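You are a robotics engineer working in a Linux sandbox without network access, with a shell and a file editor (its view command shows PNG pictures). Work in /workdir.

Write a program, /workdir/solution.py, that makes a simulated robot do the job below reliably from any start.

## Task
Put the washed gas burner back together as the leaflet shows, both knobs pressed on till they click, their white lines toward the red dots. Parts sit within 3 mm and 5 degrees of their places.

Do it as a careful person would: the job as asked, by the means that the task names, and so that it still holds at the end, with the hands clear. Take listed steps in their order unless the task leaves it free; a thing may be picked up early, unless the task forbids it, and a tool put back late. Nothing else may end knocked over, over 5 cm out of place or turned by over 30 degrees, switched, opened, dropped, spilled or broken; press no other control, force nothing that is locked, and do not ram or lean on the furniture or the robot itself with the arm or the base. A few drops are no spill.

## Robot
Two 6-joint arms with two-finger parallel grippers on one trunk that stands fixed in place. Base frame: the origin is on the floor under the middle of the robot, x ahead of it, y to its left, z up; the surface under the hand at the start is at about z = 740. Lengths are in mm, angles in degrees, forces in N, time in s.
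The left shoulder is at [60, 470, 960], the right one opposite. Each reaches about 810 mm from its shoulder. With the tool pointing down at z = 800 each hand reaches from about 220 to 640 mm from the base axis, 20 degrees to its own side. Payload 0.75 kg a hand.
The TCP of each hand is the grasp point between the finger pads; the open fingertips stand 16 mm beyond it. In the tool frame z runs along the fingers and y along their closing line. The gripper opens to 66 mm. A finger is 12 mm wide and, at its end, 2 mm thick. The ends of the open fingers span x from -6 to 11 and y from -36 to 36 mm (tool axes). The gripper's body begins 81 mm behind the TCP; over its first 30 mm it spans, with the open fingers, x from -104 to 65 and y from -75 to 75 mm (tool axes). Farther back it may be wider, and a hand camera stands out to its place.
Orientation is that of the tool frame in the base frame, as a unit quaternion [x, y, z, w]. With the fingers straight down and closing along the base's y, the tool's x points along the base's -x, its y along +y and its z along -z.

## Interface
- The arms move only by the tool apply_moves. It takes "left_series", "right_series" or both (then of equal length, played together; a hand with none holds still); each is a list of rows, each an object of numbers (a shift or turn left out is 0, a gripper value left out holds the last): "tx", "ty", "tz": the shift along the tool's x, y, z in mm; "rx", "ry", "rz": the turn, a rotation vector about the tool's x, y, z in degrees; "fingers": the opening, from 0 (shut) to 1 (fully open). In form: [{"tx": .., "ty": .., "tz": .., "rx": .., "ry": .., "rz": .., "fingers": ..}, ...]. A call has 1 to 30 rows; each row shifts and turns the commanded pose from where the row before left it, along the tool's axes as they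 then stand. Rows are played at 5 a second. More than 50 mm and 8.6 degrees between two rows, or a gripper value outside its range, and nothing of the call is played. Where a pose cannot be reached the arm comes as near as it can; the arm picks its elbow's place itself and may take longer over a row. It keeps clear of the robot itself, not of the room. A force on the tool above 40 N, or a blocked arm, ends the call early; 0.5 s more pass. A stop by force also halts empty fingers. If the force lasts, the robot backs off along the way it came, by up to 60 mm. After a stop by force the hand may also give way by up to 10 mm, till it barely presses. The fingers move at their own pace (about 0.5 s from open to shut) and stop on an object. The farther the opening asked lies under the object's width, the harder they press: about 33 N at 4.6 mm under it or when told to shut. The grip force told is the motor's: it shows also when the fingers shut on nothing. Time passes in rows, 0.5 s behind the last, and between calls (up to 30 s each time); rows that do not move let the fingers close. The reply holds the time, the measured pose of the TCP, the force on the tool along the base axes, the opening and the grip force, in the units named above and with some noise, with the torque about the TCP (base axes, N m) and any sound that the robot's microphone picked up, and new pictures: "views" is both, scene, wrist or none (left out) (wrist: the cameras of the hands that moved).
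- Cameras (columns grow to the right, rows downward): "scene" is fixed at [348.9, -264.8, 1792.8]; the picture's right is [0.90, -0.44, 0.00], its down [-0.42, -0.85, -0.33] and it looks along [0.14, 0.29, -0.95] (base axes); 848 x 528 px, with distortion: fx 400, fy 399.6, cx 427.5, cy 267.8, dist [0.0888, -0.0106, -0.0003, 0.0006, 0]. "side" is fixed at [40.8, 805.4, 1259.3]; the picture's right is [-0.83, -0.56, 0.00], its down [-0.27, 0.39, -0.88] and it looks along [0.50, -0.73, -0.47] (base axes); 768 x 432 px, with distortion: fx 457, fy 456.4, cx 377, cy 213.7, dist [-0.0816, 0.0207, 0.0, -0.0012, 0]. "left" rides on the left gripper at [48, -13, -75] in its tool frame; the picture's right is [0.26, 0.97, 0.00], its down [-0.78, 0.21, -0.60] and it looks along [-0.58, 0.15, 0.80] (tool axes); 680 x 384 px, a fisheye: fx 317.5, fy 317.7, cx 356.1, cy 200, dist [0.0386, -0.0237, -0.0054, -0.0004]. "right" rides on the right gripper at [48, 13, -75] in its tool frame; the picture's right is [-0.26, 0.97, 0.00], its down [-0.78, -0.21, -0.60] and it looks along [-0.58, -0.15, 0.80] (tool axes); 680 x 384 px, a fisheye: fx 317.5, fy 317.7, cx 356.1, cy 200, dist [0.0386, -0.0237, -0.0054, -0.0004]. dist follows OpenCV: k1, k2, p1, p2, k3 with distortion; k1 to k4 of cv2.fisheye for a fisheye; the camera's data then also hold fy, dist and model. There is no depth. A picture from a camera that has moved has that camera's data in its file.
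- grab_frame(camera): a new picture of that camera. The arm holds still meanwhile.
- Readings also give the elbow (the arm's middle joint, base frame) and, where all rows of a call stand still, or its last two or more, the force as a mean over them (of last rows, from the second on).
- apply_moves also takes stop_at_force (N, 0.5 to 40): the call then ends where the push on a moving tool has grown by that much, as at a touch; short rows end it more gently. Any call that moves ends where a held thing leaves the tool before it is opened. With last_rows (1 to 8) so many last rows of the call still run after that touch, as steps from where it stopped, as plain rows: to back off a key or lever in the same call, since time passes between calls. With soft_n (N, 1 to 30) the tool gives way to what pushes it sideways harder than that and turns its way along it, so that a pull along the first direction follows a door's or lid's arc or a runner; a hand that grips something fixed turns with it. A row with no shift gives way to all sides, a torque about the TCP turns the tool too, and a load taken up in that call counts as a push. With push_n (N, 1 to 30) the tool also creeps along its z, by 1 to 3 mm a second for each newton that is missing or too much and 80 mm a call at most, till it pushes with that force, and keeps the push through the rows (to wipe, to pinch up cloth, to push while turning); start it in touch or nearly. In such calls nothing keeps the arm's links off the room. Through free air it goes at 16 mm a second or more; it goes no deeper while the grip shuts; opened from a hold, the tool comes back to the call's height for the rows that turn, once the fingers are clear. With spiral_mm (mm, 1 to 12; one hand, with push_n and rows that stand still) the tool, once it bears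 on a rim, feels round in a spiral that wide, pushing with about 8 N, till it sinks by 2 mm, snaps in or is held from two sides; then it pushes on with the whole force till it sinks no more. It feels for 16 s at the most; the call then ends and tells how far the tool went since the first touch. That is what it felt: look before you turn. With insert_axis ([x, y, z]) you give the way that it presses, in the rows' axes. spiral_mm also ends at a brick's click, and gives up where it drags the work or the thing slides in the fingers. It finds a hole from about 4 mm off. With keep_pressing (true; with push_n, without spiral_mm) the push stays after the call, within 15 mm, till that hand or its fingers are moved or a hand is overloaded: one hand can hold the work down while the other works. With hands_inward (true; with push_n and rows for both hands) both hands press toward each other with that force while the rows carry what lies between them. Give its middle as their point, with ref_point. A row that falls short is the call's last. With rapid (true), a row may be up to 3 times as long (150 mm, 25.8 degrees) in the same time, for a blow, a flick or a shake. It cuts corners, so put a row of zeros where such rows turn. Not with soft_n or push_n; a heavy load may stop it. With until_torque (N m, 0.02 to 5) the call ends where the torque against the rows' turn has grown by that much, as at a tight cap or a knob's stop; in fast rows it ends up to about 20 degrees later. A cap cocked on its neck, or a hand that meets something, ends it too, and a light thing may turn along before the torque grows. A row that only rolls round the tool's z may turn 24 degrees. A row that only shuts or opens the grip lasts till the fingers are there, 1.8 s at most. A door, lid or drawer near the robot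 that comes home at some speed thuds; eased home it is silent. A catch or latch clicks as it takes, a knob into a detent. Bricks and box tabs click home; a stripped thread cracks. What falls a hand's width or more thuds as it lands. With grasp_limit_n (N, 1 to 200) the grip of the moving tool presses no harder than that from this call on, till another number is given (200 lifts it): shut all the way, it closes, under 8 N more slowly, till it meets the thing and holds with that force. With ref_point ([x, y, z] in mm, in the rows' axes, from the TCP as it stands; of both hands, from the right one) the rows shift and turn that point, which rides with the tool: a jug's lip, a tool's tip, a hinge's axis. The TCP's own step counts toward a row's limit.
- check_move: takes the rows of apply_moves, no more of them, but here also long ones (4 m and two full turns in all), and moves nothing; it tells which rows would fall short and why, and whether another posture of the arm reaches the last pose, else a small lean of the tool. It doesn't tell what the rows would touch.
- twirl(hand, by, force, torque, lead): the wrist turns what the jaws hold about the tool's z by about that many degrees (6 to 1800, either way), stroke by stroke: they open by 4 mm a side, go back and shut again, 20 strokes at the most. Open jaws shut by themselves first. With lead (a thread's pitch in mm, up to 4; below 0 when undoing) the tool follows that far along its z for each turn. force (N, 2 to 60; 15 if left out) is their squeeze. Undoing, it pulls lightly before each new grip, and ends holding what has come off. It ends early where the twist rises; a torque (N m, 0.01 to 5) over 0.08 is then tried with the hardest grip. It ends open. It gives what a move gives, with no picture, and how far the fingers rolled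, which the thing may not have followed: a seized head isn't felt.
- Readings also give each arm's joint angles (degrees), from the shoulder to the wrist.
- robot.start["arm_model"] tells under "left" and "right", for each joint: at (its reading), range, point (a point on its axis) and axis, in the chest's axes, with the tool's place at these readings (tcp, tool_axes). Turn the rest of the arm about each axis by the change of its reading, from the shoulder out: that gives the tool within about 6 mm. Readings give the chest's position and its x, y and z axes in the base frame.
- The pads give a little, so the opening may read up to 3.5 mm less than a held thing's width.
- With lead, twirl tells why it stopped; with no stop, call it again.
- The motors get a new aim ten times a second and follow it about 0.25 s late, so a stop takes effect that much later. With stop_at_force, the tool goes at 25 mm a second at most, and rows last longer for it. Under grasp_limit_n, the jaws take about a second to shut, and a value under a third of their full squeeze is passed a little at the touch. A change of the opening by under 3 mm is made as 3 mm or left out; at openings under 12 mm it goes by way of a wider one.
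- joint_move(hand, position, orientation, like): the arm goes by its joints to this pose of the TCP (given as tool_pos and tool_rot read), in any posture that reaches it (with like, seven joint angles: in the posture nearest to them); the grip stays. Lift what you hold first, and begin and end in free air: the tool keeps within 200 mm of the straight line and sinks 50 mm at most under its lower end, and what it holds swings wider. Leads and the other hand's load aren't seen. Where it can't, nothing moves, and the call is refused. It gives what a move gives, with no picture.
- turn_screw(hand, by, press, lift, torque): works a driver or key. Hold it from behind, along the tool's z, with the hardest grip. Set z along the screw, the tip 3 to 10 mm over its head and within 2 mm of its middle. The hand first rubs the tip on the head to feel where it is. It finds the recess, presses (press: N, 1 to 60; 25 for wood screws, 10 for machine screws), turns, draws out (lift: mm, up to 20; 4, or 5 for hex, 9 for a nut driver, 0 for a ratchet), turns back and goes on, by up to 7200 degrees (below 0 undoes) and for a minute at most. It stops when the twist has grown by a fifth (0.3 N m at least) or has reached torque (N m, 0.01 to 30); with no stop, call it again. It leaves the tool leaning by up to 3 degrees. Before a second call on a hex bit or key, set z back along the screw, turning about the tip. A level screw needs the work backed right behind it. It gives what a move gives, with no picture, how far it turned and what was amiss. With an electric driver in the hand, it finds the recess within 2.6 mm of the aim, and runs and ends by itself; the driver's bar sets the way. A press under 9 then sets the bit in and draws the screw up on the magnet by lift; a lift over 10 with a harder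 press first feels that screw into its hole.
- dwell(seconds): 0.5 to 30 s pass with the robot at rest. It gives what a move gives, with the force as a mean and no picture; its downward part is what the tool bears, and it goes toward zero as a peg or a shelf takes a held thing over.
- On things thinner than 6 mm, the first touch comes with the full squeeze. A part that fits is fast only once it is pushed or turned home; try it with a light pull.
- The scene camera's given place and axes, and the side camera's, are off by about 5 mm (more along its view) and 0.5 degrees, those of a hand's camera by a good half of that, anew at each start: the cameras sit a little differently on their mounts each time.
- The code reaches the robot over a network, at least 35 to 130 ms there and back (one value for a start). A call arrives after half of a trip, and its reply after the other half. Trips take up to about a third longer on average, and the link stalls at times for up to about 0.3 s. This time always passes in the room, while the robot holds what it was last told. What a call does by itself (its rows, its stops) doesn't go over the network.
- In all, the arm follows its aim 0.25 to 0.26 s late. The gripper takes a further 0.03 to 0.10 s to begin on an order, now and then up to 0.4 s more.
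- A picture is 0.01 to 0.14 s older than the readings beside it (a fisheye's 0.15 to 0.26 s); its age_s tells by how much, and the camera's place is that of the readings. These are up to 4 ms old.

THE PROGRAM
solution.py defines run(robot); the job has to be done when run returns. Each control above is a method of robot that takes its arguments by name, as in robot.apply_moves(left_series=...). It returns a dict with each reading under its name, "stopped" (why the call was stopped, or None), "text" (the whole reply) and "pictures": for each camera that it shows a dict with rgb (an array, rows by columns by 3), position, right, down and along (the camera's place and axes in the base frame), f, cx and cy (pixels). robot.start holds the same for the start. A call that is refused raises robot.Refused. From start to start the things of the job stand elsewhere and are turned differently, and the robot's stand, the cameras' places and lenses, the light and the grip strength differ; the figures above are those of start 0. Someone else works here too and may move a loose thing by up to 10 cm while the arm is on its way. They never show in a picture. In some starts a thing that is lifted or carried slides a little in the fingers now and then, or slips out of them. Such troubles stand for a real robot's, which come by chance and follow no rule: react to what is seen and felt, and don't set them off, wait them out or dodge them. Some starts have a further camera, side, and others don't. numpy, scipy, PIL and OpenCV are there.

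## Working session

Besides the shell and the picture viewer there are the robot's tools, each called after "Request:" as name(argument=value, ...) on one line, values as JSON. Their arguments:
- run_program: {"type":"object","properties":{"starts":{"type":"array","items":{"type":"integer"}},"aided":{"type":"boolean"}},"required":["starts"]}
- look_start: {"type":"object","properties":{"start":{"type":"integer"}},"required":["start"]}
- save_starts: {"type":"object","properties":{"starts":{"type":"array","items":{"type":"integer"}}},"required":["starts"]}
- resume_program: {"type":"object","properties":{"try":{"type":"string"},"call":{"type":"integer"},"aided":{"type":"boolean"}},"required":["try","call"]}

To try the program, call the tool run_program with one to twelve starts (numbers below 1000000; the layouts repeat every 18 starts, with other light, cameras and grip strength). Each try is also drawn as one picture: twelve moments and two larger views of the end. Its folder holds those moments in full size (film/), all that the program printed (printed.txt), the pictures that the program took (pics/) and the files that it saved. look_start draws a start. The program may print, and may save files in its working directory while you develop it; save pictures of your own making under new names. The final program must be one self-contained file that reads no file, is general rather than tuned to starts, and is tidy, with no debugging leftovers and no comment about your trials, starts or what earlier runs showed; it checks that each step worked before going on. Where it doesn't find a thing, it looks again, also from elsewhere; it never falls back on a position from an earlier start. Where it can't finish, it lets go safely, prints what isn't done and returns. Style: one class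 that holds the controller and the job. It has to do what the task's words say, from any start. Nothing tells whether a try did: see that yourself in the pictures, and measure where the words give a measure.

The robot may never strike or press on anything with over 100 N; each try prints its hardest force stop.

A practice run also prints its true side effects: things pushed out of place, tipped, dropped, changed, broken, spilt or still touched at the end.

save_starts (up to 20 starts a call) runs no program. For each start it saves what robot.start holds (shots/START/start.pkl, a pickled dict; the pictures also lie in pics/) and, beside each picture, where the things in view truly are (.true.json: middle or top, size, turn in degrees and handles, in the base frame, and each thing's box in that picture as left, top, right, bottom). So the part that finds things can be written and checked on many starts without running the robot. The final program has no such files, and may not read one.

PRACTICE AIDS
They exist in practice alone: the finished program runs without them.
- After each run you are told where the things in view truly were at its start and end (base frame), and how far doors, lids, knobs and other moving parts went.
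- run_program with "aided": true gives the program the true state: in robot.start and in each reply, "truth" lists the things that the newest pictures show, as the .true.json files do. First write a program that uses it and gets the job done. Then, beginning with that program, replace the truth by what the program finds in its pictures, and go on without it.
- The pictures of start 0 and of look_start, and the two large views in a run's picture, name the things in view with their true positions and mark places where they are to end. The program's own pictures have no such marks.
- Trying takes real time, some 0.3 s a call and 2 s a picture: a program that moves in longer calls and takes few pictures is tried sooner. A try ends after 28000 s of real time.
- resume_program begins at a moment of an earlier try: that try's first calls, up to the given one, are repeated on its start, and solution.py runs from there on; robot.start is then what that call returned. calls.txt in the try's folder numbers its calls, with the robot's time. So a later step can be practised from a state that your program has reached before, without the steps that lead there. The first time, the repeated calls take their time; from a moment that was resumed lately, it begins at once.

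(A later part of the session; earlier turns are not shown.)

```bash
cd /workdir; sed -n 1,480p src/d_job.py
```

```text
# -------------------------------------------------------------------------------------------- job

ROW = ('tx', 'ty', 'tz', 'rx', 'ry', 'rz')
FULL_OPENING = 66.0
DOWN = np.array([0, 0, -1.0])
STRIDE = 3.0           # one step of a slow approach
HOVER = 16             # the gap under a part at the last look before it goes in
REGRASP = 4.0          # what one more grasp costs in a plan
SLANTS = [(0.45, 0.55, 0.7), (0.1, 0.75, 0.65), (0.7, 0.3, 0.65)]   # ways to look at a part
MEETING = shift(380, 0, 1070)   # where a part goes from hand to hand
WORK_WIDTH = 560       # things farther than this to the base's side are someone else's
STANDOFF = 80          # how far from their grasps the hands start and end that
SIDES = {'left': 1, 'right': -1}
PARKED = {'left': shift(290, 620, 1010) @ pointing(30, 0),
          'right': shift(290, -620, 1010) @ pointing(-30, 0)}

# What is calibrated: for each arm six joint offsets and the twist of its camera, then the base.
ARM_SIGMAS = [1, 1, 1, 3, 3, 3, 2.5, 2.5, 4, 0.35, 0.35, 0.35]
BASE_SIGMAS = [25, 25, 0.7, 5]
VIEW_SIGMAS = [0.3, 0.3, 0.3, 0.08, 0.08, 0.08]   # what is left unexplained in each picture

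BODY_POINTS = cloud(BASE_BODY + GAS_INLET, 10)
BASE_POINTS = np.vstack([cloud(BASE, 5), BODY_POINTS[BODY_POINTS[:, 2] > -45]])
RIM_POINTS, HOLDER_POINTS = cloud(TRAY_RIM, 4), cloud(HOLDER)
LEAFLET_POINTS, STAND_POINTS = cloud(LEAFLET, 20), cloud(ROBOT_STAND, 20)

# The leaflet's order: each kind of part with its seat in the base's axes.
STEPS = [(BOWL, np.eye(4)), *((TUBE, at) for at in NOZZLES), (HEAD, shift(0, 0, 12)),
         (RING, shift(0, 0, 47.3)), (CROWN, shift(0, 0, 47.3)), (CAP, shift(0, 0, 66)),
         *((PRONG, at) for at in SOCKETS), *((KNOB, at) for at in SPINDLES)]

# Each kind, how many there are, and the tray (left or right) about which they are sought first.
STOCK = [(BOWL, 1, 0), (HEAD, 1, 0), (TUBE, 2, 0), (KNOB, 2, 0),
         (RING, 1, 1), (PRONG, 4, 1), (CROWN, 1, 1), (CAP, 1, 1)]


class Setback(Exception):
    """A step did not work out."""


class BurnerJob:
    """Calibrates both arms on the burner's base, then fits the parts one by one."""

    def __init__(self, robot):
        self.robot = robot
        self.arms = [self._new_arm(index, name) for index, name in enumerate(SIDES)]
        self.pass_tables, self.clicked, self.done = {}, False, 0
        self._forget()

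    def _new_arm(self, index, name):
        start, first = self.robot.start, 12 * index
        arm = Record(index=index, name=name, joint_slots=np.s_[first:first + 6],
                     camera_slots=np.s_[first + 6:first + 12], bias=np.zeros(6), held=None,
                     adrift=False)
        self._read(arm, start)
        arm.command = arm.joints
        arm.mount = between(forward(name, arm.joints), camera_pose(start['pictures'][name]))
        return arm

    def _forget(self):
        """Starts over with no calibration and nothing found."""
        self.state = np.r_[np.zeros(24), 500, 0, PLATE, 0]
        self.cov = np.diag(np.array(2 * ARM_SIGMAS + BASE_SIGMAS, float) ** 2)
        self.prior, self.views, self.scene_fix = None, [], np.eye(4)
        self.trays, self.leaflet, self.parts = [], None, []

    # ---------------------------------------------------------------------------------- the robot

    @staticmethod
    def _read(arm, reply):
        """Takes over the readings; the joint angles are sharpened by the tool's finer one."""
        arm.angles = list(reply[arm.name + '_joint angles'])
        joints = np.delete(arm.angles, 2) * JOINT_SIGNS[arm.name]
        rates = jacobian(arm.name, joints)
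        miss = reply[arm.name + '_tool_pos'] - forward(arm.name, joints)[:3, 3]
        arm.joints = joints + rates.T @ np.linalg.solve(rates @ rates.T + 6 * np.eye(3), miss)
        arm.opening = reply[arm.name + '_opening']
        arm.push = reply[arm.name + '_contact_force'][2]

    def _tool(self, arm, joints=None):
        joints = arm.joints if joints is None else joints
        return forward(arm.name, joints + self.state[arm.joint_slots])

    def _joints(self, arm, tool):
        return backward(arm.name, tool) - self.state[arm.joint_slots]

    def _mount(self, arm):
        return arm.mount @ twist(self.state[arm.camera_slots])

    def _miss(self, arm, goal, point):
        """How far a point that rides with the tool is from where the tool's goal puts it."""
        return (goal - self._tool(arm))[:3] @ np.r_[point, 1]

    def _play(self, arm, commands, opening=None, rest=1):
        """Sends the arm through these joint commands and minds what it holds."""
        path = [arm.command]
        for command in commands:
            step = untwist(between(*forward(arm.name, np.array([path[-1], command]))))
            pieces = int(max(np.linalg.norm(step[:3]) / 46, np.linalg.norm(step[3:]) / 8)) + 1
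            path += list(np.linspace(path[-1], command, pieces + 1)[1:])
        poses = forward(arm.name, np.array(path + [path[-1]] * rest))
        rows = [dict(zip(ROW, step)) for step in untwist(between(poses[:-1], poses[1:])).tolist()]
        if opening is not None:
            rows[len(commands) // 3]['fingers'] = float(np.clip(opening / FULL_OPENING, 0, 1))
        for first in range(0, len(rows), 30):
            try:
                reply = self.robot.apply_moves(**{arm.name + '_series': rows[first:first + 30]})
            except self.robot.Refused as refusal:
                arm.command, arm.adrift = arm.joints, True
                raise Setback(f'a move of the {arm.name} arm was refused ({refusal})') from None
            self._read(arm, reply)
            self.clicked |= 'snap' in reply['text']
            halted = reply['stopped'] or 'out of reach' in reply['text']
            arm.command, arm.adrift = arm.joints if halted else path[-1], arm.adrift or halted
            self._mind_load(arm, reply)
            if halted:
                short = untwist(between(forward(arm.name, arm.joints), poses[-1]))
                if reply['stopped'] or (np.abs(short) > (25, 25, 25, 6, 6, 6)).any():
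                    raise Setback(f'the {arm.name} arm was halted ({reply["stopped"] or "reach"})')
                break

    def _mind_load(self, arm, reply):
        part = arm.held
        if part:
            part.pose = self._tool(arm) @ part.grip
            if arm.opening < 0.4 * part.hold.width or 'left the tool' in (reply['stopped'] or ''):
                arm.held, part.dropped, part.known = None, True, False
                part.pose = self._grounded(part.kind, part.pose)
                raise Setback(f'the {part.kind.name} slipped out of the hand')

    def _follow(self, arm, path, opening=None):
        """Moves along a path of joint angles, each command led ahead by the joint's lag.

        What is left of the lag at the end goes into the arm's bias for the next moves.
        """
        path = np.vstack([arm.joints, path])
        steps = untwist(between(*(forward(arm.name, ends) for ends in (path[:-1], path[1:]))))
        length = np.r_[0, np.cumsum(np.maximum(np.linalg.norm(steps[:, :3], axis=1) / 36,
                                               np.linalg.norm(steps[:, 3:], axis=1) / 7) + 1e-9)]
        eased = 1 - np.cos(np.linspace(0, np.pi, int(1.57 * length[-1] + 0.8) + 2))
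        path = np.array([np.interp(eased / 2 * length[-1], length, q) for q in path.T]).T
        sags, plays = lags(arm.name, path)
        lead, way, turned_at, commands = arm.command - path[0] - sags[0], np.zeros(6), path[0], []
        for k in range(1, len(path)):
            ahead = path[min(k + 2, len(path) - 1)] - path[k - 1]
            turning = (np.abs(ahead) > 0.025) & (np.sign(ahead) != way)
            turned_at = np.where(turning, path[k - 1], turned_at)
            way = np.where(turning, np.sign(ahead), way)
            lead = np.where(way, arm.bias + way * plays[k], lead)
            commands += [path[n] + sags[n] + lead for n in range(k - (k == 1), k + 1)]
        self._play(arm, commands, opening)
        say('   move', arm.name, len(commands), 'miss', (self._tool(arm) - self._tool(arm, path[-1]))[:3, 3], 'dq', arm.joints - path[-1], 'mid', arm.bias)  #D
        if arm.adrift:
            self._command(arm, commands[-1])
        else:
            slid = (arm.joints - turned_at) * way > 0.3
            arm.bias = arm.bias + 0.4 * slid * np.clip(path[-1] - arm.joints, -0.6, 0.6)

    def _command(self, arm, joints):
        """Sets the command outright, which makes it known exactly again."""
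        goal = forward(arm.name, joints)
        spin = Rotation.from_matrix(goal[:3, :3]).as_quat()
        try:
            reply = self.robot.joint_move(hand=arm.name, position=goal[:3, 3].tolist(),
                                          orientation=spin.tolist(), like=arm.angles)
        except self.robot.Refused:
            return
        self._read(arm, reply)
        arm.command, arm.adrift = arm.joints if reply['stopped'] else joints, False
        self._mind_load(arm, reply)

    def _straight(self, arm, start, goal):
        """Joint angles along the straight way between two tool poses."""
        step = untwist(between(start, goal))
        return self._joints(arm, start @ twist(np.linspace(0, 1, 9)[1:, None] * step))

    def _move(self, arm, goal):
        self._follow(arm, self._straight(arm, self._tool(arm), goal))

    def _creep(self, arm, goal, point, way, force=lambda ahead: 7):
        """Moves a point that rides with the tool along a line to its goal, in corrected steps.

        It ends at a click, or where something holds it back with the force that is allowed at
        that distance from the goal. Returns the way that the point took.
        """
        tool, misses, stalled = self._tool(arm), [self._miss(arm, goal, point)], 0.0
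        sag, play = lags(arm.name, arm.joints)
        pace = self._joints(arm, shift(STRIDE * way) @ tool) - arm.joints
        sense = np.sign(pace) * (np.abs(pace) > 0.04) * (0, 1, 1, 0, 0, 0)
        loose = sense * (arm.joints + sag + arm.bias - arm.command) + 0.75 * play
        command, self.clicked = arm.command + sense * np.maximum(loose, 0), False
        for _ in range(50):
            ahead = misses[-1] @ way
            if self.clicked or ahead < 0.9:
                break
            stride = np.clip(ahead, 1.5, STRIDE)
            step = stride * way + 0.45 * (misses[-1] - ahead * way) * (stalled < 6)
            command = backward(arm.name, shift(step) @ forward(arm.name, command))
            self._play(arm, [command], rest=0)
            misses.append(self._miss(arm, goal, point))
            stalled = max(stalled + stride - 1.5 * (ahead - misses[-1] @ way), 0)
            say('   creep', -misses[-1], 'stalled', float(stalled), 'push', arm.push)  #D
            limit = force(misses[-1] @ way)
            if stalled > 6 + 1.5 * limit or stalled > 2 and arm.push > limit:
                break
        return -np.array(misses)

    def _raised(self, arm, tool, height):
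        """The tool pose lifted to a height, and drawn in as far as its reach then asks."""
        lifted = shift(0, 0, max(height - tool[2, 3], 0)) @ tool
        wrist = lifted[:3, 3] - HAND_LENGTH * lifted[:3, 2] - SHOULDERS[arm.name]
        excess = np.hypot(*wrist[:2]) - np.sqrt(max(597 ** 2 - wrist[2] ** 2, 0))
        return shift(*-unit(wrist[:2]) * max(excess, 0), 0) @ lifted

    def _travel(self, arm, goal, opening=None):
        """Goes up, across and down to a tool pose, high enough to clear everything."""
        start, points = self._tool(arm), self._obstacles(arm.held)
        load = arm.held and (arm.held.grip, arm.held.kind.low, arm.held.kind.high)
        wide = max(arm.opening, opening or 0)
        best = None
        for lift in (0, 25, 50, 80, 120, 170):
            height = max(start[2, 3], goal[2, 3]) + lift
            up, over = self._raised(arm, start, height), self._raised(arm, goal, height)
            across = np.linspace(self._joints(arm, up), self._joints(arm, over), 24)
            tools = self._tool(arm, across)
            gap = np.minimum(clearance(tools, points, 0, wide, load), self._headroom(tools, wide))
            if best is None or gap.min() > best + 3:
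                best = gap.min()
                path = [self._straight(arm, start, up), across, self._straight(arm, over, goal)]
            if best > 25:
                break
        self._follow(arm, np.clip(np.vstack(path), LOWEST_JOINTS - 4, HIGHEST_JOINTS + 2), opening)

    def _park(self, *arms):
        """Takes the arms out of the way."""
        for arm in arms:
            goal = PARKED[arm.name]
            if np.linalg.norm((forward(arm.name, arm.joints) - goal)[:3, 3]) > 40:
                arm.adrift = arm.adrift or not arm.held
                self._travel(arm, self._tool(arm, backward(arm.name, goal)),
                             None if arm.held else FULL_OPENING)

    def _other(self, arm):
        return self.arms[1 - arm.index]

    def _holder(self, part):
        return next((arm for arm in self.arms if arm.held is part), None)

    # ----------------------------------------------------------------------------------- the room

    @property
    def base(self):
        return shift(self.state[24:27]) @ turn('z', self.state[27])

    @property
    def holders(self):
        return [part.home for part in self.parts if part.kind is PRONG]

    def _floor(self, points):
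        """The height of what lies under each point: the plate, a tray or the table."""
        heights = np.full(points.shape[:-1], TABLE)
        for pose, mesh, top in [*((tray, TRAY[0], TRAY_FLOOR) for tray in self.trays),
                                (self.base, BASE_BODY[0], PLATE)]:
            own = apply(np.linalg.inv(pose), points)[..., :2]
            inside = (own > mesh.points.min(0)[:2]) & (own < mesh.points.max(0)[:2])
            heights[inside.all(-1)] = top
        return heights + self.state[26] - PLATE

    def _grounded(self, kind, pose):
        """The pose moved up or down till the part rests on what lies under it."""
        points = apply(pose, kind.skin.data)
        return shift(0, 0, self._floor(points.mean(0)[None])[0] - points[:, 2].min()) @ pose

    def _headroom(self, tools, opening):
        """How far the hand stays above the floor; the fingertips may come 8 mm closer."""
        corners = apply(tools, hand_corners(opening))
        heights = corners[..., 2] - self._floor(corners)
        heights[:, -4:] += 8 * (heights[:, -4:] > 0.8)
        return heights.min(1)

    def _obstacles(self, part=None, pose=None):
        """Points on all that is in the way but the part and, at a pose, what seats it there."""
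        others = [other for other in self.parts if other is not part]
        seats = np.vstack([apply(self.base, BASE_POINTS),
                           *(apply(holder, HOLDER_POINTS) for holder in self.holders),
                           *(apply(other.pose, other.kind.points) for other in others
                             if other.seat is not None)])
        if pose is not None:
            gaps, _ = part.kind.skin.query(apply(np.linalg.inv(pose), seats), distance_upper_bound=6)
            seats = seats[gaps > 5]
        clouds = [STAND_POINTS, seats, *(apply(tray, RIM_POINTS) for tray in self.trays),
                  *(apply(other.pose, other.kind.points) for other in others if other.seat is None)]
        if self.leaflet is not None:
            clouds.append(apply(self.leaflet, LEAFLET_POINTS))
        return np.vstack(clouds)

    def _screens(self, thing=None):
        """The shapes that may hide a thing, or the base if no thing is named."""
        screens = [(part.kind.shape[:1], part.pose) for part in self.parts
                   if part is not thing and part.known]
        if thing is not None:
            screens += [(BASE_BODY + BASE[:5], self.base), *((HOLDER, at) for at in self.holders)]
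        return screens

    # ------------------------------------------------------------------------------------ looking

    def _look(self, arm):
        shot = self.robot.grab_frame(camera=arm.name)['pictures'][arm.name]
        picture = develop(shot, self._tool(arm) @ self._mount(arm))
        mask_fingers(picture, self._mount(arm), arm.opening)
        picture.arm, picture.joints = arm, arm.joints
        return picture

    def _overview(self):
        self._park(*self.arms)
        shot = self.robot.grab_frame(camera='scene')['pictures']['scene']
        return develop(shot, self.scene_fix @ camera_pose(shot))

    def _viewpoints(self, arm, target, distance, margin=22, aim=0):
        """Tool poses from which the hand's camera faces a point, and how awkward each is."""
        turns = np.array([pointing(yaw, lean) for yaw in range(0, 360, 20)
                          for lean in (-35, -20, -5, 10, 25, 40)])
        sights = (turns @ self._mount(arm) @ turn('x', aim))[:, :3]
        tools = shift(target - distance * sights[..., 2] - sights[..., 3]) @ turns
        costs = strain(self._joints(arm, tools))
        gaps = np.minimum(clearance(tools, self._obstacles(), 0, FULL_OPENING),
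                          self._headroom(tools, FULL_OPENING))
        return tools, np.where(gaps > margin, costs, np.inf)

    def _look_at(self, part, pose, sight):
        """A picture of a part at a pose, by the hand that best looks along a way in its axes."""
        pose = pose @ shift(part.kind.middle)
        distance = 160 + 0.6 * (part.kind.high - part.kind.low).max()
        choices = []
        for arm in self.arms:
            tools, costs = self._viewpoints(arm, pose[:3, 3], distance, aim=18)
            sights = (between(pose, tools) @ self._mount(arm) @ turn('x', 18))[:, :3, 2]
            costs += 4 * np.linalg.norm(np.abs(sights) - sight, axis=1)
            costs += np.abs(self._joints(arm, tools) - arm.joints)[:, 5] / 150
            costs += np.linalg.norm(pose[:3, 3] - SHOULDERS[arm.name]) / 50
            choices.append((np.inf if arm.held else costs.min(), arm, tools[costs.argmin()]))
        cost, arm, tool = min(choices, key=lambda choice: choice[0])
        if cost == np.inf:
            return None
        self._park(self._other(arm))
        self._travel(arm, tool, FULL_OPENING)
        return self._look(arm)

    def _base_views(self, arm, joints):
        """The base's pose in a camera's axes, and how it changes with the calibrated values."""
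        states = self.state + 1e-3 * np.vstack([np.zeros(28), np.eye(28)])
        cameras = (forward(arm.name, joints + states[:, arm.joint_slots]) @ arm.mount
                   @ twist(states[:, arm.camera_slots]))
        views = between(cameras, shift(states[:, 24:27]) @ turn('z', states[:, 27]))
        return views[0], untwist(between(views[0], views[1:])).T / 1e-3

    def _measure_base(self, picture, search=0):
        """Measures the base in a hand's picture and refines the calibration with it.

        Returns the base's pose as this picture shows it, or None where it does not show it.
        """
        view, rates = self._base_views(picture.arm, picture.joints)
        noise = spread(VIEW_SIGMAS, np.linalg.inv(view))
        cov, start, screens = rates @ self.cov @ rates.T + noise, None, self._screens()
        if search:
            stances = shift(0, 0, self.state[26]) @ turn('z', self.state[27] + np.arange(-9, 10, 3))
            places = scan(picture, BASE, stances, self.state[24:26], (search, search), 4, 1)
            if not places:
                return None
            start = match_marks(picture, BASE, self.base, cov, places[0][1], screens)
        result = fit(picture, BASE, self.base, cov, start, screens, (3, 2, 1.5))
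        say('base', picture.arm.name, result.quality, result.count, untwist(between(self.base, result.pose)))  #D
        if result.quality < 0.5 or result.count < (120 if search else 25):
            return None
        soften = np.linalg.inv(np.eye(6) + result.info @ noise)
        seen = between(picture.pose, result.pose)
        self.views.append(Record(arm=picture.arm, joints=picture.joints, seen=seen,
                                 info=soften @ result.info, pull=soften @ result.pull))
        self._adjust()
        picture.pose = self._tool(picture.arm, picture.joints) @ self._mount(picture.arm)
        return picture.pose @ seen

    def _adjust(self):
        """Solves for the calibration that best explains all views of the base."""
        first, weight = self.prior
        for _ in range(3):
            info, pull = weight.copy(), weight @ (first - self.state)
            for view in self.views:
                expected, rates = self._base_views(view.arm, view.joints)
                info += rates.T @ view.info @ rates
                pull += rates.T @ (view.info @ untwist(between(expected, view.seen)) + view.pull)
            step = np.linalg.solve(info, pull)
            self.state = self.state + step
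            if np.abs(step).max() < 0.3:
                break
        self.cov = np.linalg.inv(info)

    def _calibrate(self, arm):
        """Looks at the base from well-spread orientations of the hand."""
        self._park(self._other(arm))
        used, good = [], 0
        for attempt in range(14):
            target = apply(self.base, np.array([(-55., 0, 0)]))[0]
            distance = (200, 250)[attempt % 2] if good else 270
            tools, costs = self._viewpoints(arm, target, distance, 25 if good > 1 else 45)
            if used:
                apart = [np.linalg.norm(untwist(between(tool, tools))[:, 3:], axis=1) for tool in used]
                costs -= np.minimum(np.min(apart, 0), 90) / 15
            if costs.min() < np.inf:
                used.append(tools[costs.argmin()])
                with suppress(Setback):
                    self._travel(arm, used[-1], FULL_OPENING)
                    good += self._measure_base(self._look(arm), 70 if good < 4 else 0) is not None
            if good == 7:
                return
        raise Setback(f'the {arm.name} camera does not find the base')

    def _adopt(self, part, result, picture):
        """Takes over a fit. A round part keeps its spin, unless it is a knob and shows its line."""
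        spin = 0 if part.kind is PRONG else -heading(between(part.pose, result.pose))
        part.pose, part.cov = result.pose @ turn('z', spin), result.cov
        if part.kind is KNOB:
            spin = read_line(picture, part.pose, self._screens(part))
            part.pose, part.line_seen = part.pose @ turn('z', spin or 0), spin is not None

    def _measure(self, part, picture):
        """Refines a resting part's pose with a picture. Returns how well it shows there, or 0."""
        cov = part.cov + spread([1.5, 1.5, 0.5, 0.2, 0.2, 1], level_axes(part.kind, part.pose))
        result = hunt(picture, part.kind.shape, part.pose, cov, self._screens(part))
        say('measure', part.kind.name, result.quality, result.count, result.pose[:3, 3], heading(result.pose), float(tilt(result.pose)), (result.pose - part.pose)[:3, 3])  #D
        if result.quality < 0.5 or result.count < 20:
            return 0
        self._adopt(part, result, picture)
        if part.kind is KNOB and tilt(part.pose) < 30 and not part.line_seen:
            return 0
        return result.quality

    def _measure_held(self, arm, picture):
        """Measures how the part sits in the hand; it is taken to have slid only where it shows."""
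        part, tool = arm.held, self._tool(arm)
        kind, screens = part.kind, self._screens(part)
        pad, sway = np.linalg.inv(part.grip) @ PAD, 6 if kind in (BOWL, RING) else 1.5
        part.pose, part.cov = tool @ part.grip, spread([1, 0.7, 1, sway / 2, 1.5, sway / 2], pad)
        best = steady = fit(picture, kind.shape, part.pose, part.cov, None, screens)
        for scale in (1, 2.5):
            cov = spread([2 * scale, 0.8, 2 * scale, sway, 6 * scale, sway], pad)
            cov += spread([0, 0, 3 * scale, 0, 0, 0], np.linalg.inv(part.pose))
            slid = hunt(picture, kind.shape, part.pose, cov, screens)
            if slid.quality > best.quality + 0.1 * scale and slid.count > 0.6 * best.count:
                best = slid
            if best.quality > 0.65:
                break
        say('held', steady.quality, best.quality, best.count, untwist(between(part.pose, best.pose)), 'opening', arm.opening)  #D
        if best.quality > 0.5 and best.count > 20:
            self._adopt(part, best, picture)
            part.grip = between(tool, part.pose)
            row = part.grasp // len(kind.spins)
            likeness = (part.grip @ kind.grasps[row])[:, :3, :3].trace(0, 1, 2)
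            part.grasp = row * len(kind.spins) + likeness.argmax()

    def _measure_placed(self, part, seat, picture):
        """Measures a part that was let go on its seat. Returns whether the picture shows it."""
        kind = part.kind
        self._measure_base(picture)
        place, screens = self.base @ seat, self._screens(part)
        if kind is not PRONG:
            place = place @ turn('z', heading(between(place, part.pose)))
        play = spread([0.8, 0.8, 0.6, 1.5, 2.5, 1] if kind is PRONG else [1, 1, 0.7, 1, 1, 1])
        part.pose, part.cov = place @ shift(0, 0, 3), spread([4, 4, 5, 5, 5, 5])
        best = steady = hunt(picture, kind.shape, place, play, screens)
        astray = hunt(picture, kind.shape, part.pose, part.cov, screens)
        if astray.quality > best.quality + 0.15 and astray.count > 0.6 * best.count:
            best = astray
        say('placed', kind.name, steady.quality, best.quality, best.count, untwist(between(place, best.pose)))  #D
        shown = best.quality > 0.55 and best.count > 20
        if shown:
            self._adopt(part, best, picture)
        return shown

    def _sits(self, part, seat, slack=3.5):
```

```bash
cd /workdir; sed -n 480,990p src/d_job.py; cat src/e_run.py
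```

```text
    def _sits(self, part, seat, slack=3.5):
        """Whether the part, as last measured, is on its seat; one that is cocked stands proud."""
        off, points = between(self.base @ seat, part.pose), part.kind.points
        rise = (apply(off, points) - points)[:, 2].max()
        say('sits', float(rise), off[:3, 3], float(tilt(off)), heading(off))  #D
        return (rise < slack and np.hypot(*off[:2, 3]) < 6 and tilt(off) < 2.5 + slack
                and (part.kind not in KEYED or abs(heading(off)) < 1 + slack)
                and (part.kind is not KNOB or part.line_seen and part.clicked))

    def _confirm(self, part, seat, picture=None):
        """Whether a part that was let go sits; where a picture leaves doubt, it looks again."""
        views = (self._look_at(part, self.base @ seat, sight) for sight in SLANTS)
        for picture in filter(None, chain([picture], views)):
            if self._measure_placed(part, seat, picture) and self._sits(part, seat):
                part.seat = seat
                return True
        return False

    # ------------------------------------------------------------------------------------ finding

    def _find_base(self, picture):
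        stances = shift(0, 0, PLATE) @ turn('z', np.arange(-20, 21, 5))
        _, pose = scan(picture, BASE, stances, (500, 0), (220, 280), 4, 1)[0]
        pose = fit(picture, BASE, pose, spread([5, 5, 0.01, 0.01, 0.01, 4]), reaches=(3, 2, 1.5)).pose
        self.state[24:] = *pose[:3, 3], heading(pose)
        self.prior = self.state.copy(), np.linalg.inv(self.cov)

    def _find_fixtures(self, picture):
        x, y = self.state[24:26]
        stances = shift(0, 0, TABLE) @ turn('z', np.arange(-15, 16, 3))
        self.trays = []
        for side in (1, -1):
            _, pose = scan(picture, TRAY, stances, (x - 20, y + side * 310), (130, 120), 5, 1)[0]
            self.trays.append(fit(picture, TRAY, pose, spread([8, 8, 0.1, 0.1, 0.1, 2]),
                                  others=[(BASE_BODY, self.base)]).pose)
        stances = shift(0, 0, TABLE + 2) @ turn('z', np.arange(-24, 25, 3))
        merit, pose = scan(picture, LEAFLET, stances, (x + 230, y), (80, 200), 8, 1)[0]
        self.leaflet = pose if merit > 0.4 else shift(x + 190, y, TABLE)

    def _sightings(self, part, picture, centre, extent, count):
        """Likely poses of a part within a rectangle, best first; known things are passed over."""
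        kind, places = part.kind, []
        for level in (TRAY_FLOOR, PLATE)[:1 + part.dropped]:
            for stances in [kind.upright, *kind.fallen * part.dropped]:
                shape = kind.marks if stances is kind.upright else kind.shape
                found = scan(picture, shape, shift(0, 0, level) @ stances, centre, extent, 3, 9)
                places += [(merit, level, pose) for merit, pose in found]
        poses = [self._grounded(kind, pose)
                 for _, level, pose in sorted(places, key=lambda place: -place[0])
                 if abs(self._floor(middle(kind, pose)[None])[0] - level) < 10
                 and self._vacant(part, pose)]
        return poses[:count]

    def _vacant(self, part, pose):
        """Whether a part could be at a pose, as nothing else is known to be there."""
        taken = [(apply(self.base, GAS_INLET[0].points).mean(0), 45),
                 *((middle(other.kind, other.pose), 15)
                   for other in self.parts if other is not part and other.known)]
        spot = middle(part.kind, pose)
        return (abs(spot[1] - self.state[25]) < WORK_WIDTH
                and all(np.linalg.norm((spot - at)[:2]) > room for at, room in taken))

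    def _survey(self, picture):
        """Takes a first guess at each part's place from the scene camera."""
        for kind, count, tray in STOCK:
            centre = self.trays[tray][:2, 3] + (50, 0)
            for _ in range(count):
                part = Record(kind=kind, seat=None, known=True, dropped=False, touched=False,
                              clicked=False, line_seen=False,
                              spurned=np.zeros((2, kind.grasps.size // 16)))
                poses = self._sightings(part, picture, centre, (230, 200), 1)
                self._suppose(part, poses[0] if poses else self.trays[tray])
                part.home = part.pose
                self.parts.append(part)

    @staticmethod
    def _suppose(part, pose, propped=False):
        """Gives a part a rough pose. A prong in its holder hangs a little to its arm's side."""
        sigmas = [5, 5, 0.7, 0.3, 0.3, 8]
        if propped:
            pose, sigmas = shift(0, 0, 5) @ pose, [5, 5, 6, 10, 10, 10]
        elif part.kind is PRONG and tilt(pose) < 1:
            pose, sigmas = pose @ shift(0, 0, 0.4) @ turn('y', -2.3), [5, 5, 0.7, 1, 1, 8]
        elif part.kind is CAP or tilt(pose) > 1:
            sigmas = [5, 5, 0.7, 2, 2, 8]
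        part.pose, part.cov = pose, spread(sigmas, level_axes(part.kind, pose))

    def _seek(self, part, pictures, centre, extent):
        """Gives a part the pose about a place that the pictures bear out best, if there is one."""
        best, part.known = (0.68, part.pose, part.cov), False
        poses = [pose for picture in pictures
                 for pose in self._sightings(part, picture, centre, (extent, extent), 5)]
        for pose, propped in product(poses + [part.pose] * part.dropped, range(1 + part.dropped)):
            self._suppose(part, pose, propped)
            score = np.mean([self._measure(part, picture) for picture in pictures])
            score -= 0.08 * propped + 0.03 * (tilt(pose) > 1)
            if score > best[0] and self._vacant(part, part.pose):
                best, part.known = (score, part.pose, part.cov), True
        _, part.pose, part.cov = best
        say('sought', part.kind.name, part.known, best[0], middle(part.kind, part.pose), part.pose[:3, 2])  #D

    def _take_stock(self, picture, centre, wanted):
        """Measures the tray and the loose parts about a place, and seeks those that have gone."""
        nearest = int(np.argmin([np.linalg.norm(tray[:2, 3] - centre) for tray in self.trays]))
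        for sigma in (10, 45):
            cov = spread([sigma, sigma, 0.3, 0.1, 0.1, 1.5])
            result = hunt(picture, TRAY, self.trays[nearest], cov, self._screens(TRAY))
            say('tray', result.quality, result.count, (result.pose - self.trays[nearest])[:2, 3])  #D
            if result.quality > 0.6 + sigma / 200 and result.count > 70:
                self.trays[nearest] = result.pose
                break
        near = [part for part in self.parts if part.seat is None and part is not wanted
                and np.linalg.norm(part.pose[:2, 3] - centre) < 110]
        near = [wanted, *(part for part in near if self._in_view(part, picture))]
        for part in near:
            part.known = (part.known or not part.dropped) and self._measure(part, picture) > 0
        for part in near:
            if not part.known:
                part.dropped |= wanted.dropped
                self._seek(part, [picture], centre, 130)
            if part.known and not part.touched and tilt(part.pose) < 8:
                standing = shift(part.pose[:3, 3]) @ turn('z', heading(part.pose))
                part.home = self._grounded(part.kind, standing)

    def _in_view(self, part, picture):
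        """Whether the picture would show enough of a part at its pose to measure it."""
        points = outline(picture, part.kind.shape, part.pose, 3, self._screens(part)).points
        uv = project(picture, apply(between(picture.pose, part.pose), points))
        return pixel(picture.free, uv).sum() > 28

    def _places(self, part):
        """Where to look for a part: where it was, where the scene camera suggests, then all over."""
        yield part.pose
        centre = self.state[24:26]
        for _ in range(2):
            yield from self._sightings(part, self._overview(), centre, (300, WORK_WIDTH), 3)
            part.dropped = True
        for y, x in product((150, 300, 450, 0, -150, -300, -450), (340, 500, 660)):
            yield self._grounded(part.kind, shift(x, centre[1] + y, 0))

    def _locate(self, part):
        """Finds a part with a hand's camera, and measures it and what stands around it.

        How a dropped part lies is settled by a second look, from aslant.
        """
        kind = part.kind
        for pose in self._places(part):
            for _ in range(2):
                sight = SLANTS[0] if kind is PRONG and tilt(pose) < 20 else np.abs(pose[2, :3])
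                picture, centre = self._look_at(part, pose, sight), middle(kind, pose)[:2]
                if picture is None:
                    break
                self._take_stock(picture, centre, part)
                if not part.known:
                    break
                pose, found = part.pose, middle(kind, part.pose)[:2]
                if np.linalg.norm(found - centre) < 45:
                    if part.dropped:
                        pictures = filter(None, [picture, self._look_at(part, pose, SLANTS[0])])
                        self._seek(part, list(pictures), found, 24)
                    if part.known:
                        part.dropped = False
                        return
        raise Setback(f'the {kind.name} is nowhere to be seen')

    # ----------------------------------------------------------------------------------- planning

    def _handling(self, part, grasps, pose, lift, graze=0):
        """For each arm, the cost of each grasp of a part at a pose from which it is lifted.

        At a high cost the hand may graze its surroundings so deeply.
        """
        kind, points = part.kind, self._obstacles(part, pose)
        points = points[np.linalg.norm(points - pose[:3, 3], axis=1) < 280]
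        tools = pose @ grasps
        backs = shift([[(0, 0, -hold.approach)] for hold in kind.holds])
        stages = np.array([tools, tools @ backs, shift(0, 0, lift) @ tools])
        costs = np.array([strain(self._joints(arm, stages)).max(0) for arm in self.arms])
        costs += (tilt(tools @ OVER) / 50) ** 2
        for row, hold in enumerate(kind.holds):
            headroom = self._headroom(tools[row], hold.opening) + 3
            costs[:, row, headroom < 0.5] = np.inf
            which = costs[:, row].min(0) < np.inf
            if which.any():
                gaps = np.min([clearance(stage[row, which], points, hold.width, hold.opening)
                               for stage in stages] + [headroom[which]], 0)
                crowding = 4 * ramp(gaps, 16, 2.5) ** 2 + 10 * np.maximum(2.5 - gaps, 0)
                costs[:, row, which] += np.where(gaps > 0.5 - graze, crowding, np.inf)
        return costs

    def _station(self, part, pose, lift=HOVER):
        """What it costs each arm with each grasp to bring a part to a pose, and to take it again.

        A round part may arrive at any spin, so a held one gets the spin that suits its hand.
        """
        kind, grasps, arm = part.kind, part.kind.grasps.copy(), self._holder(part)
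        if arm:
            row, column = divmod(part.grasp, len(kind.spins))
            grasps[row] = kind.spins @ np.linalg.inv(part.grip @ kind.spins[column])
        taking = putting = self._handling(part, grasps, pose, lift)
        if kind not in KEYED:
            putting = np.broadcast_to(taking.min(2, keepdims=True), taking.shape)
            if arm:
                pose = pose @ kind.spins[taking[arm.index, row].argmin()] @ kind.spins[column].T
        return Record(pose=pose, taking=taking.reshape(2, -1), putting=putting.reshape(2, -1))

    def _rests(self, part):
        """The stations at which a part can be set down, on the emptiest spot of each tray."""
        kind, around = part.kind, cKDTree(self._obstacles(part)[:, :2])
        grid = np.array(list(product(range(-120, 121, 15), range(-90, 91, 15), [0])))
        stances = [] if kind is PRONG else list(turn('z', range(0, 360 if kind is KNOB else 1, 45)))
        if kind in (TUBE, PRONG):
            stances += [stance for fallen in kind.fallen for stance in fallen[::2]]
        poses = [part.home] if kind is PRONG else []
        for tray in self.trays:
            gaps = around.query(apply(tray, grid)[:, :2])[0] - (kind.high - kind.low).max() / 2
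            best = np.argmax(np.minimum(gaps, 55) - np.linalg.norm(grid, axis=1) / 8)
            if gaps[best] > 5:
                spot = tray @ shift(grid[best])
                poses += [self._grounded(kind, spot @ stance) for stance in stances]
        return [self._station(part, pose) for pose in poses]

    @staticmethod
    def _standoff(arm, tools, back=STANDOFF):
        return shift(0, SIDES[arm.name] * 60, 0) @ tools @ shift(0, 0, -back)

    def _pass_table(self, kind):
        """For each left and right grasp, the cost of holding a part with both, and its pose then."""
        if kind.name not in self.pass_tables:
            grasps = kind.grasps.reshape(-1, 4, 4)
            poses = np.tile(MEETING, (1500, 1, 1))
            poses[:, :3, :3] = Rotation.random(len(poses), random_state=0).as_matrix()
            poses = poses @ shift(-kind.middle)
            left, right = (np.array([self._meeting_strain(arm, poses @ grasp) for grasp in grasps])
                           for arm in self.arms)
            best = np.array([(row + right).argmin(1) for row in left])
            costs = np.take_along_axis(left, best, 1) + np.take_along_axis(right, best.T, 1).T
            gaps = np.zeros(costs.shape)
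            for k, grasp in enumerate(grasps):
                hold = kind.holds[k // len(kind.spins)]
                hand = apply(grasp, hand_points(hold.width + 6))
                others = np.flatnonzero((costs[k] < np.inf) | (costs[:, k] < np.inf))
                rows = others // len(kind.spins)
                for width, opening in {(other.width, other.opening) for other in kind.holds}:
                    some = others[[kind.holds[row].width == width for row in rows]]
                    if len(some):
                        gaps[k, some] = np.min([
                            clearance(grasps[some] @ shift(0, 0, -back), hand, width, opening)
                            for back in (0, 40)], 0)
            gaps = np.minimum(gaps, gaps.T)
            costs += np.where(gaps > 6, 4 * ramp(gaps, 25, 6) ** 2, np.inf)
            self.pass_tables[kind.name] = Record(costs=costs, poses=poses, best=best)
        return self.pass_tables[kind.name]

    def _meeting_strain(self, arm, tools):
        """How awkward it is to hold a part for the other hand; each has to keep to its side."""
        costs = np.full(len(tools), np.inf, np.float32)
        fair = (tools[:, 1, 2] * SIDES[arm.name] < -0.35) & (tools[:, 2, 2] < 0.2)
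        stages = np.array([tools[fair], self._standoff(arm, tools[fair])])
        costs[fair] = strain(self._joints(arm, stages)).max(0) / 2
        return costs

    def _plan(self, part, seat):
        """The next move on the cheapest way to a seat: to pick, put, pass or set down the part."""
        kind, arm = part.kind, self._holder(part)
        tolls, risks = (np.repeat(column, len(kind.spins)) + part.spurned
                        for column in zip(*((hold.toll, hold.risk) for hold in kind.holds)))
        if not arm:
            picking = self._handling(part, kind.grasps, part.pose, 35, 3).reshape(2, -1) + risks
        goal = self._station(part, self.base @ seat, kind.entry + HOVER)
        rests, passing = [], np.full((1, 1), np.inf)
        for effort, bearable in enumerate((9, 9 if kind is PRONG else 35, np.inf)):
            if effort == 1 and kind is not PRONG:
                rests = self._rests(part)
            if effort == 2:
                passing = self._pass_table(kind).costs
            onward = goal.putting + tolls
            for _ in range(4 if rests else 3):
                taking = onward + risks
                passes = np.array([passing + taking[1], passing.T + taking[0]])
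                options = np.array(np.broadcast_arrays(
                    goal.putting + tolls, passes.min(2) + REGRASP,
                    *(rest.putting + (rest.taking + taking).min() + REGRASP for rest in rests)))
                onward = options.min(0)
            cost = onward[arm.index, part.grasp] if arm else (picking + onward).min()
            if cost < bearable:
                break
        else:
            raise Setback(f'no grasp takes the {kind.name} to its place')
        if not arm:
            hand, grasp = np.unravel_index((picking + onward).argmin(), onward.shape)
            return Record(act=self._pick, arm=self.arms[hand], grasp=grasp, cost=cost)
        choice = options[:, arm.index, part.grasp].argmin()
        if choice == 1:
            grasp, table = passes[arm.index, part.grasp].argmin(), self._pass_table(kind)
            pose = table.poses[table.best[(part.grasp, grasp)[::SIDES[arm.name]]]]
            return Record(act=self._pass, arm=self._other(arm), grasp=grasp, pose=pose, cost=cost)
        act, station = (self._set_down, rests[choice - 2]) if choice else (self._put, goal)
        return Record(act=act, arm=arm, grasp=part.grasp, pose=station.pose, cost=cost)

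    def _spurn(self, part, move):
        """Makes the grasp of a move that went wrong, and those like it, dearer in later plans."""
        grasps = part.kind.grasps.reshape(-1, 4, 4)
        apart = untwist(between(grasps[move.grasp], grasps)) / (15, 15, 15, 25, 25, 25)
        part.spurned[move.arm.index] += 4 * np.exp(-np.sum(apart ** 2, 1))

    def _choose(self, kind, seat):
        """The loose part of a kind that is the easiest to bring to a seat."""
        def cost(part):
            try:
                return self._plan(part, seat).cost
            except Setback:
                return np.inf

        loose = [part for part in self.parts if part.kind is kind and part.seat is None]
        loose = [part for part in loose if part.touched] or loose
        return min(loose, key=cost) if len(loose) > 1 else loose[0]

    # ----------------------------------------------------------------------------------- handling

    def _close_on(self, arm, part, grasp):
        """Brings the open fingers from before a part to one of its grasps and shuts them."""
        kind = part.kind
        hold = kind.holds[grasp // len(kind.spins)]
        goal = part.pose @ kind.grasps.reshape(-1, 4, 4)[grasp]
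        self._move(arm, shift(0, 0, 2) @ goal @ shift(0, 0, 10 - hold.approach))
        closed = np.linalg.norm(self._creep(arm, goal, PAD[:3, 3], goal[:3, 2])[-1]) < 4.5
        if closed:
            self._play(arm, [], 0, rest=3)
            closed = max(hold.width - 4.5, 0.4 * hold.width) < arm.opening < hold.width + 2.5
            say('closed', arm.opening, hold.width)  #D
        if not closed:
            self._withdraw(arm, hold, hold.approach)
            raise Setback(f'the fingers did not close on the {kind.name}')
        slip = untwist(between(self._tool(arm), goal)) * (1, 0, 1, 0, 1, 0)
        part.grip = twist(slip) @ between(goal, part.pose)
        part.grasp, part.hold, part.touched, arm.held = grasp, hold, True, part

    def _withdraw(self, arm, hold, distance):
        """Eases off, opens the fingers and draws them straight back."""
        self._play(arm, [arm.joints + lags(arm.name, arm.joints)[0] + arm.bias])
        arm.held = None
        self._play(arm, [], hold.opening, rest=2)
        self._move(arm, self._tool(arm) @ shift(0, 0, -distance))

    def _pick(self, part, move):
        arm, kind = move.arm, part.kind
        row, column = divmod(move.grasp, len(kind.spins))
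        hold, before = kind.holds[row], part.pose
        self._park(self._other(arm))
        goal = part.pose @ kind.grasps[row, column] @ shift(0, 0, -hold.approach)
        self._travel(arm, goal, hold.opening)
        shown = self._measure(part, self._look(arm))
        if not shown or np.linalg.norm((part.pose - before)[:3, 3]) > 6:
            raise Setback(f'the {kind.name} is no longer where it was')
        self._close_on(arm, part, move.grasp)
        start = self._tool(arm)
        if tilt(part.pose) < 20 and (kind is PRONG or part.pose[2, 3] > PLATE - 10):
            self._creep(arm, shift(0, 0, 18) @ start, part.grip[:3, 3], -DOWN)
        self._move(arm, shift(0, 0, 35) @ start)
        self._measure_held(arm, self._look(arm))

    def _pass(self, part, move):
        taker, giver, kind = move.arm, self._other(move.arm), part.kind
        self._travel(giver, move.pose @ np.linalg.inv(part.grip))
        self._measure_held(giver, self._look(giver))
        row, column = divmod(move.grasp, len(kind.spins))
        goal, hold = part.pose @ kind.grasps[row, column], part.hold
        self._travel(taker, self._standoff(taker, goal), kind.holds[row].opening)
        leaver = taker
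        try:
            self._move(taker, goal @ shift(0, 0, -STANDOFF))
            part.pose = self._tool(giver) @ part.grip
            self._close_on(taker, part, move.grasp)
            giver.held, leaver = None, giver
            self._withdraw(giver, hold, STANDOFF)
        finally:
            self._move(leaver, self._standoff(leaver, self._tool(leaver), 10))
            self._park(leaver)
        self._measure_held(taker, self._look(taker))

    def _set_down(self, part, move):
        arm = move.arm
        self._travel(arm, shift(0, 0, HOVER) @ move.pose @ np.linalg.inv(part.grip))
        self._measure_held(arm, self._look(arm))
        goal = shift(DOWN) @ move.pose @ np.linalg.inv(part.grip)
        self._creep(arm, goal, part.grip[:3, 3], DOWN, lambda ahead: 5)
        self._withdraw(arm, part.hold, part.hold.approach)
        self._suppose(part, move.pose)
        self._locate(part)

    def _put(self, part, move):
        """Lowers the part into its seat; where it bears on a rim, lifts it and tries close by."""
        arm, kind, planned = move.arm, part.kind, part.grip
        seat, hover, misses = between(self.base, move.pose), kind.entry + HOVER, []

        def force(ahead):
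            guided = 4 < ahead < kind.guided - kind.release
            return 5.5 if not guided else 30 if kind is KNOB else 10

        self._travel(arm, shift(0, 0, hover) @ move.pose @ np.linalg.inv(part.grip))
        for _ in range(10):
            place = self._sight(arm) @ seat
            if np.linalg.norm(untwist(between(planned, part.grip))[3:]) > 7:
                return
            if kind is KNOB and not part.line_seen:
                raise Setback('the white line of the knob is not seen')
            doubt = 2 * place[:2, :3] @ part.cov[:3, :3] @ place[:2, :3].T + np.eye(2)
            aim = likeliest(doubt * (1 + 0.3 * len(misses)), misses)
            goal = shift(*aim, 0) @ place @ np.linalg.inv(part.grip)
            self._move(arm, shift(0, 0, hover) @ goal)
            track = self._creep(arm, shift(0, 0, kind.release) @ goal, part.grip[:3, 3], DOWN, force)
            height, part.clicked = track[-1, 2] + kind.release, self.clicked
            say('inserted', len(misses), aim, untwist(between(place, part.pose)), self.clicked)  #D
            if part.clicked if kind is KNOB else height < kind.guided:
                self._sight(arm)
                if kind is KNOB or self._sits(part, seat, kind.guided):
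                    self._withdraw(arm, part.hold, part.hold.approach)
                    if self._confirm(part, seat, self._look(arm)):
                        return
                    raise Setback(f'the {kind.name} is not seen on its seat')
            misses.append(aim + track[np.argmax(track[:, 2] < track[-1, 2] + 2), :2])
            self._move(arm, shift(0, 0, hover - height) @ self._tool(arm))
        raise Setback(f'the {kind.name} does not go in')

    def _sight(self, arm):
        """Measures the base and the held part in one picture. Returns the base's pose in it."""
        picture = self._look(arm)
        base = self._measure_base(picture)
        self._measure_held(arm, picture)
        return self.base if base is None else base

    # -------------------------------------------------------------------------------- the whole job

    def _prepare(self):
        """Finds everything with the scene camera, then calibrates both arms on the base."""
        self._forget()
        picture = self._overview()
        self._find_base(picture)
        self._find_fixtures(picture)
        self._survey(picture)
        seen = self.base
        for arm in self.arms[::-1]:
            self._calibrate(arm)
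        say('state', self.state)  #D
        fix = self.scene_fix = self.base @ np.linalg.inv(seen)
        self.trays, self.leaflet = [fix @ pose for pose in self.trays], fix @ self.leaflet
        for part in self.parts:
            part.pose, part.home = fix @ part.pose, fix @ part.home
        checkpoint(self, 'prepared')  #D

    def _fit_part(self, kind, seat):
        """Brings a part of a kind to a seat, and starts afresh after each setback."""
        for attempts_left in range(9, -1, -1):
            part, move = next((arm.held for arm in self.arms if arm.held), None), None
            try:
                if part is None:
                    part = self._choose(kind, seat)
                    self._locate(part)
                    if part.touched and self._sits(part, seat, kind.guided):
                        self._confirm(part, seat)
                for _ in range(14):
                    if part.seat is not None:
                        return
                    move = self._plan(part, seat)
                    say('MOVE', kind.name, move.act.__name__, move.arm.name, move.cost, move.grasp, tilt(kind.grasps.reshape(-1, 4, 4)[move.grasp] @ turn('x', 180)), 'q', move.arm.joints)  #D
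                    move.act(part, move)
                raise Setback(f'the {kind.name} keeps shifting in the hand')
            except Setback as setback:
                say('SETBACK', setback)  #D
                if not attempts_left:
                    raise
                if move is not None:
                    self._spurn(part, move)

    def _assemble(self):
        """Fits the parts in their order, then makes sure that the loose ones on top still sit."""
        for kind, seat in STEPS[self.done:]:
            self._fit_part(kind, seat)
            self.done += 1
            checkpoint(self, self.done - 1)  #D
        for part in self.parts:
            if part.kind in (CAP, PRONG):
                seat, part.seat = part.seat, None
                if not self._confirm(part, seat):
                    self._fit_part(part.kind, seat)

    def _clear_away(self):
        """Sets down whatever is still held, and takes the hands away."""
        for arm in self.arms:
            part = arm.held
            with suppress(Setback):
                if part:
                    rest = min(self._rests(part), key=lambda at: at.putting[arm.index, part.grasp])
                    self._set_down(part, Record(arm=arm, pose=rest.pose))
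        for arm in 2 * self.arms:
            with suppress(Setback):
                self._park(arm)

    def run(self):
        try:
            try:
                self._prepare()
            except Setback:
                self._prepare()
            self._assemble()
            print('The burner is assembled.')
        except Setback as setback:
            left = [part.kind.name for part in self.parts if part.seat is None]
            print(f'Stopped because {setback}. Not fitted: {", ".join(left) or "any part"}.')
        self._clear_away()
def run(robot):
    BurnerJob(robot).run()
```

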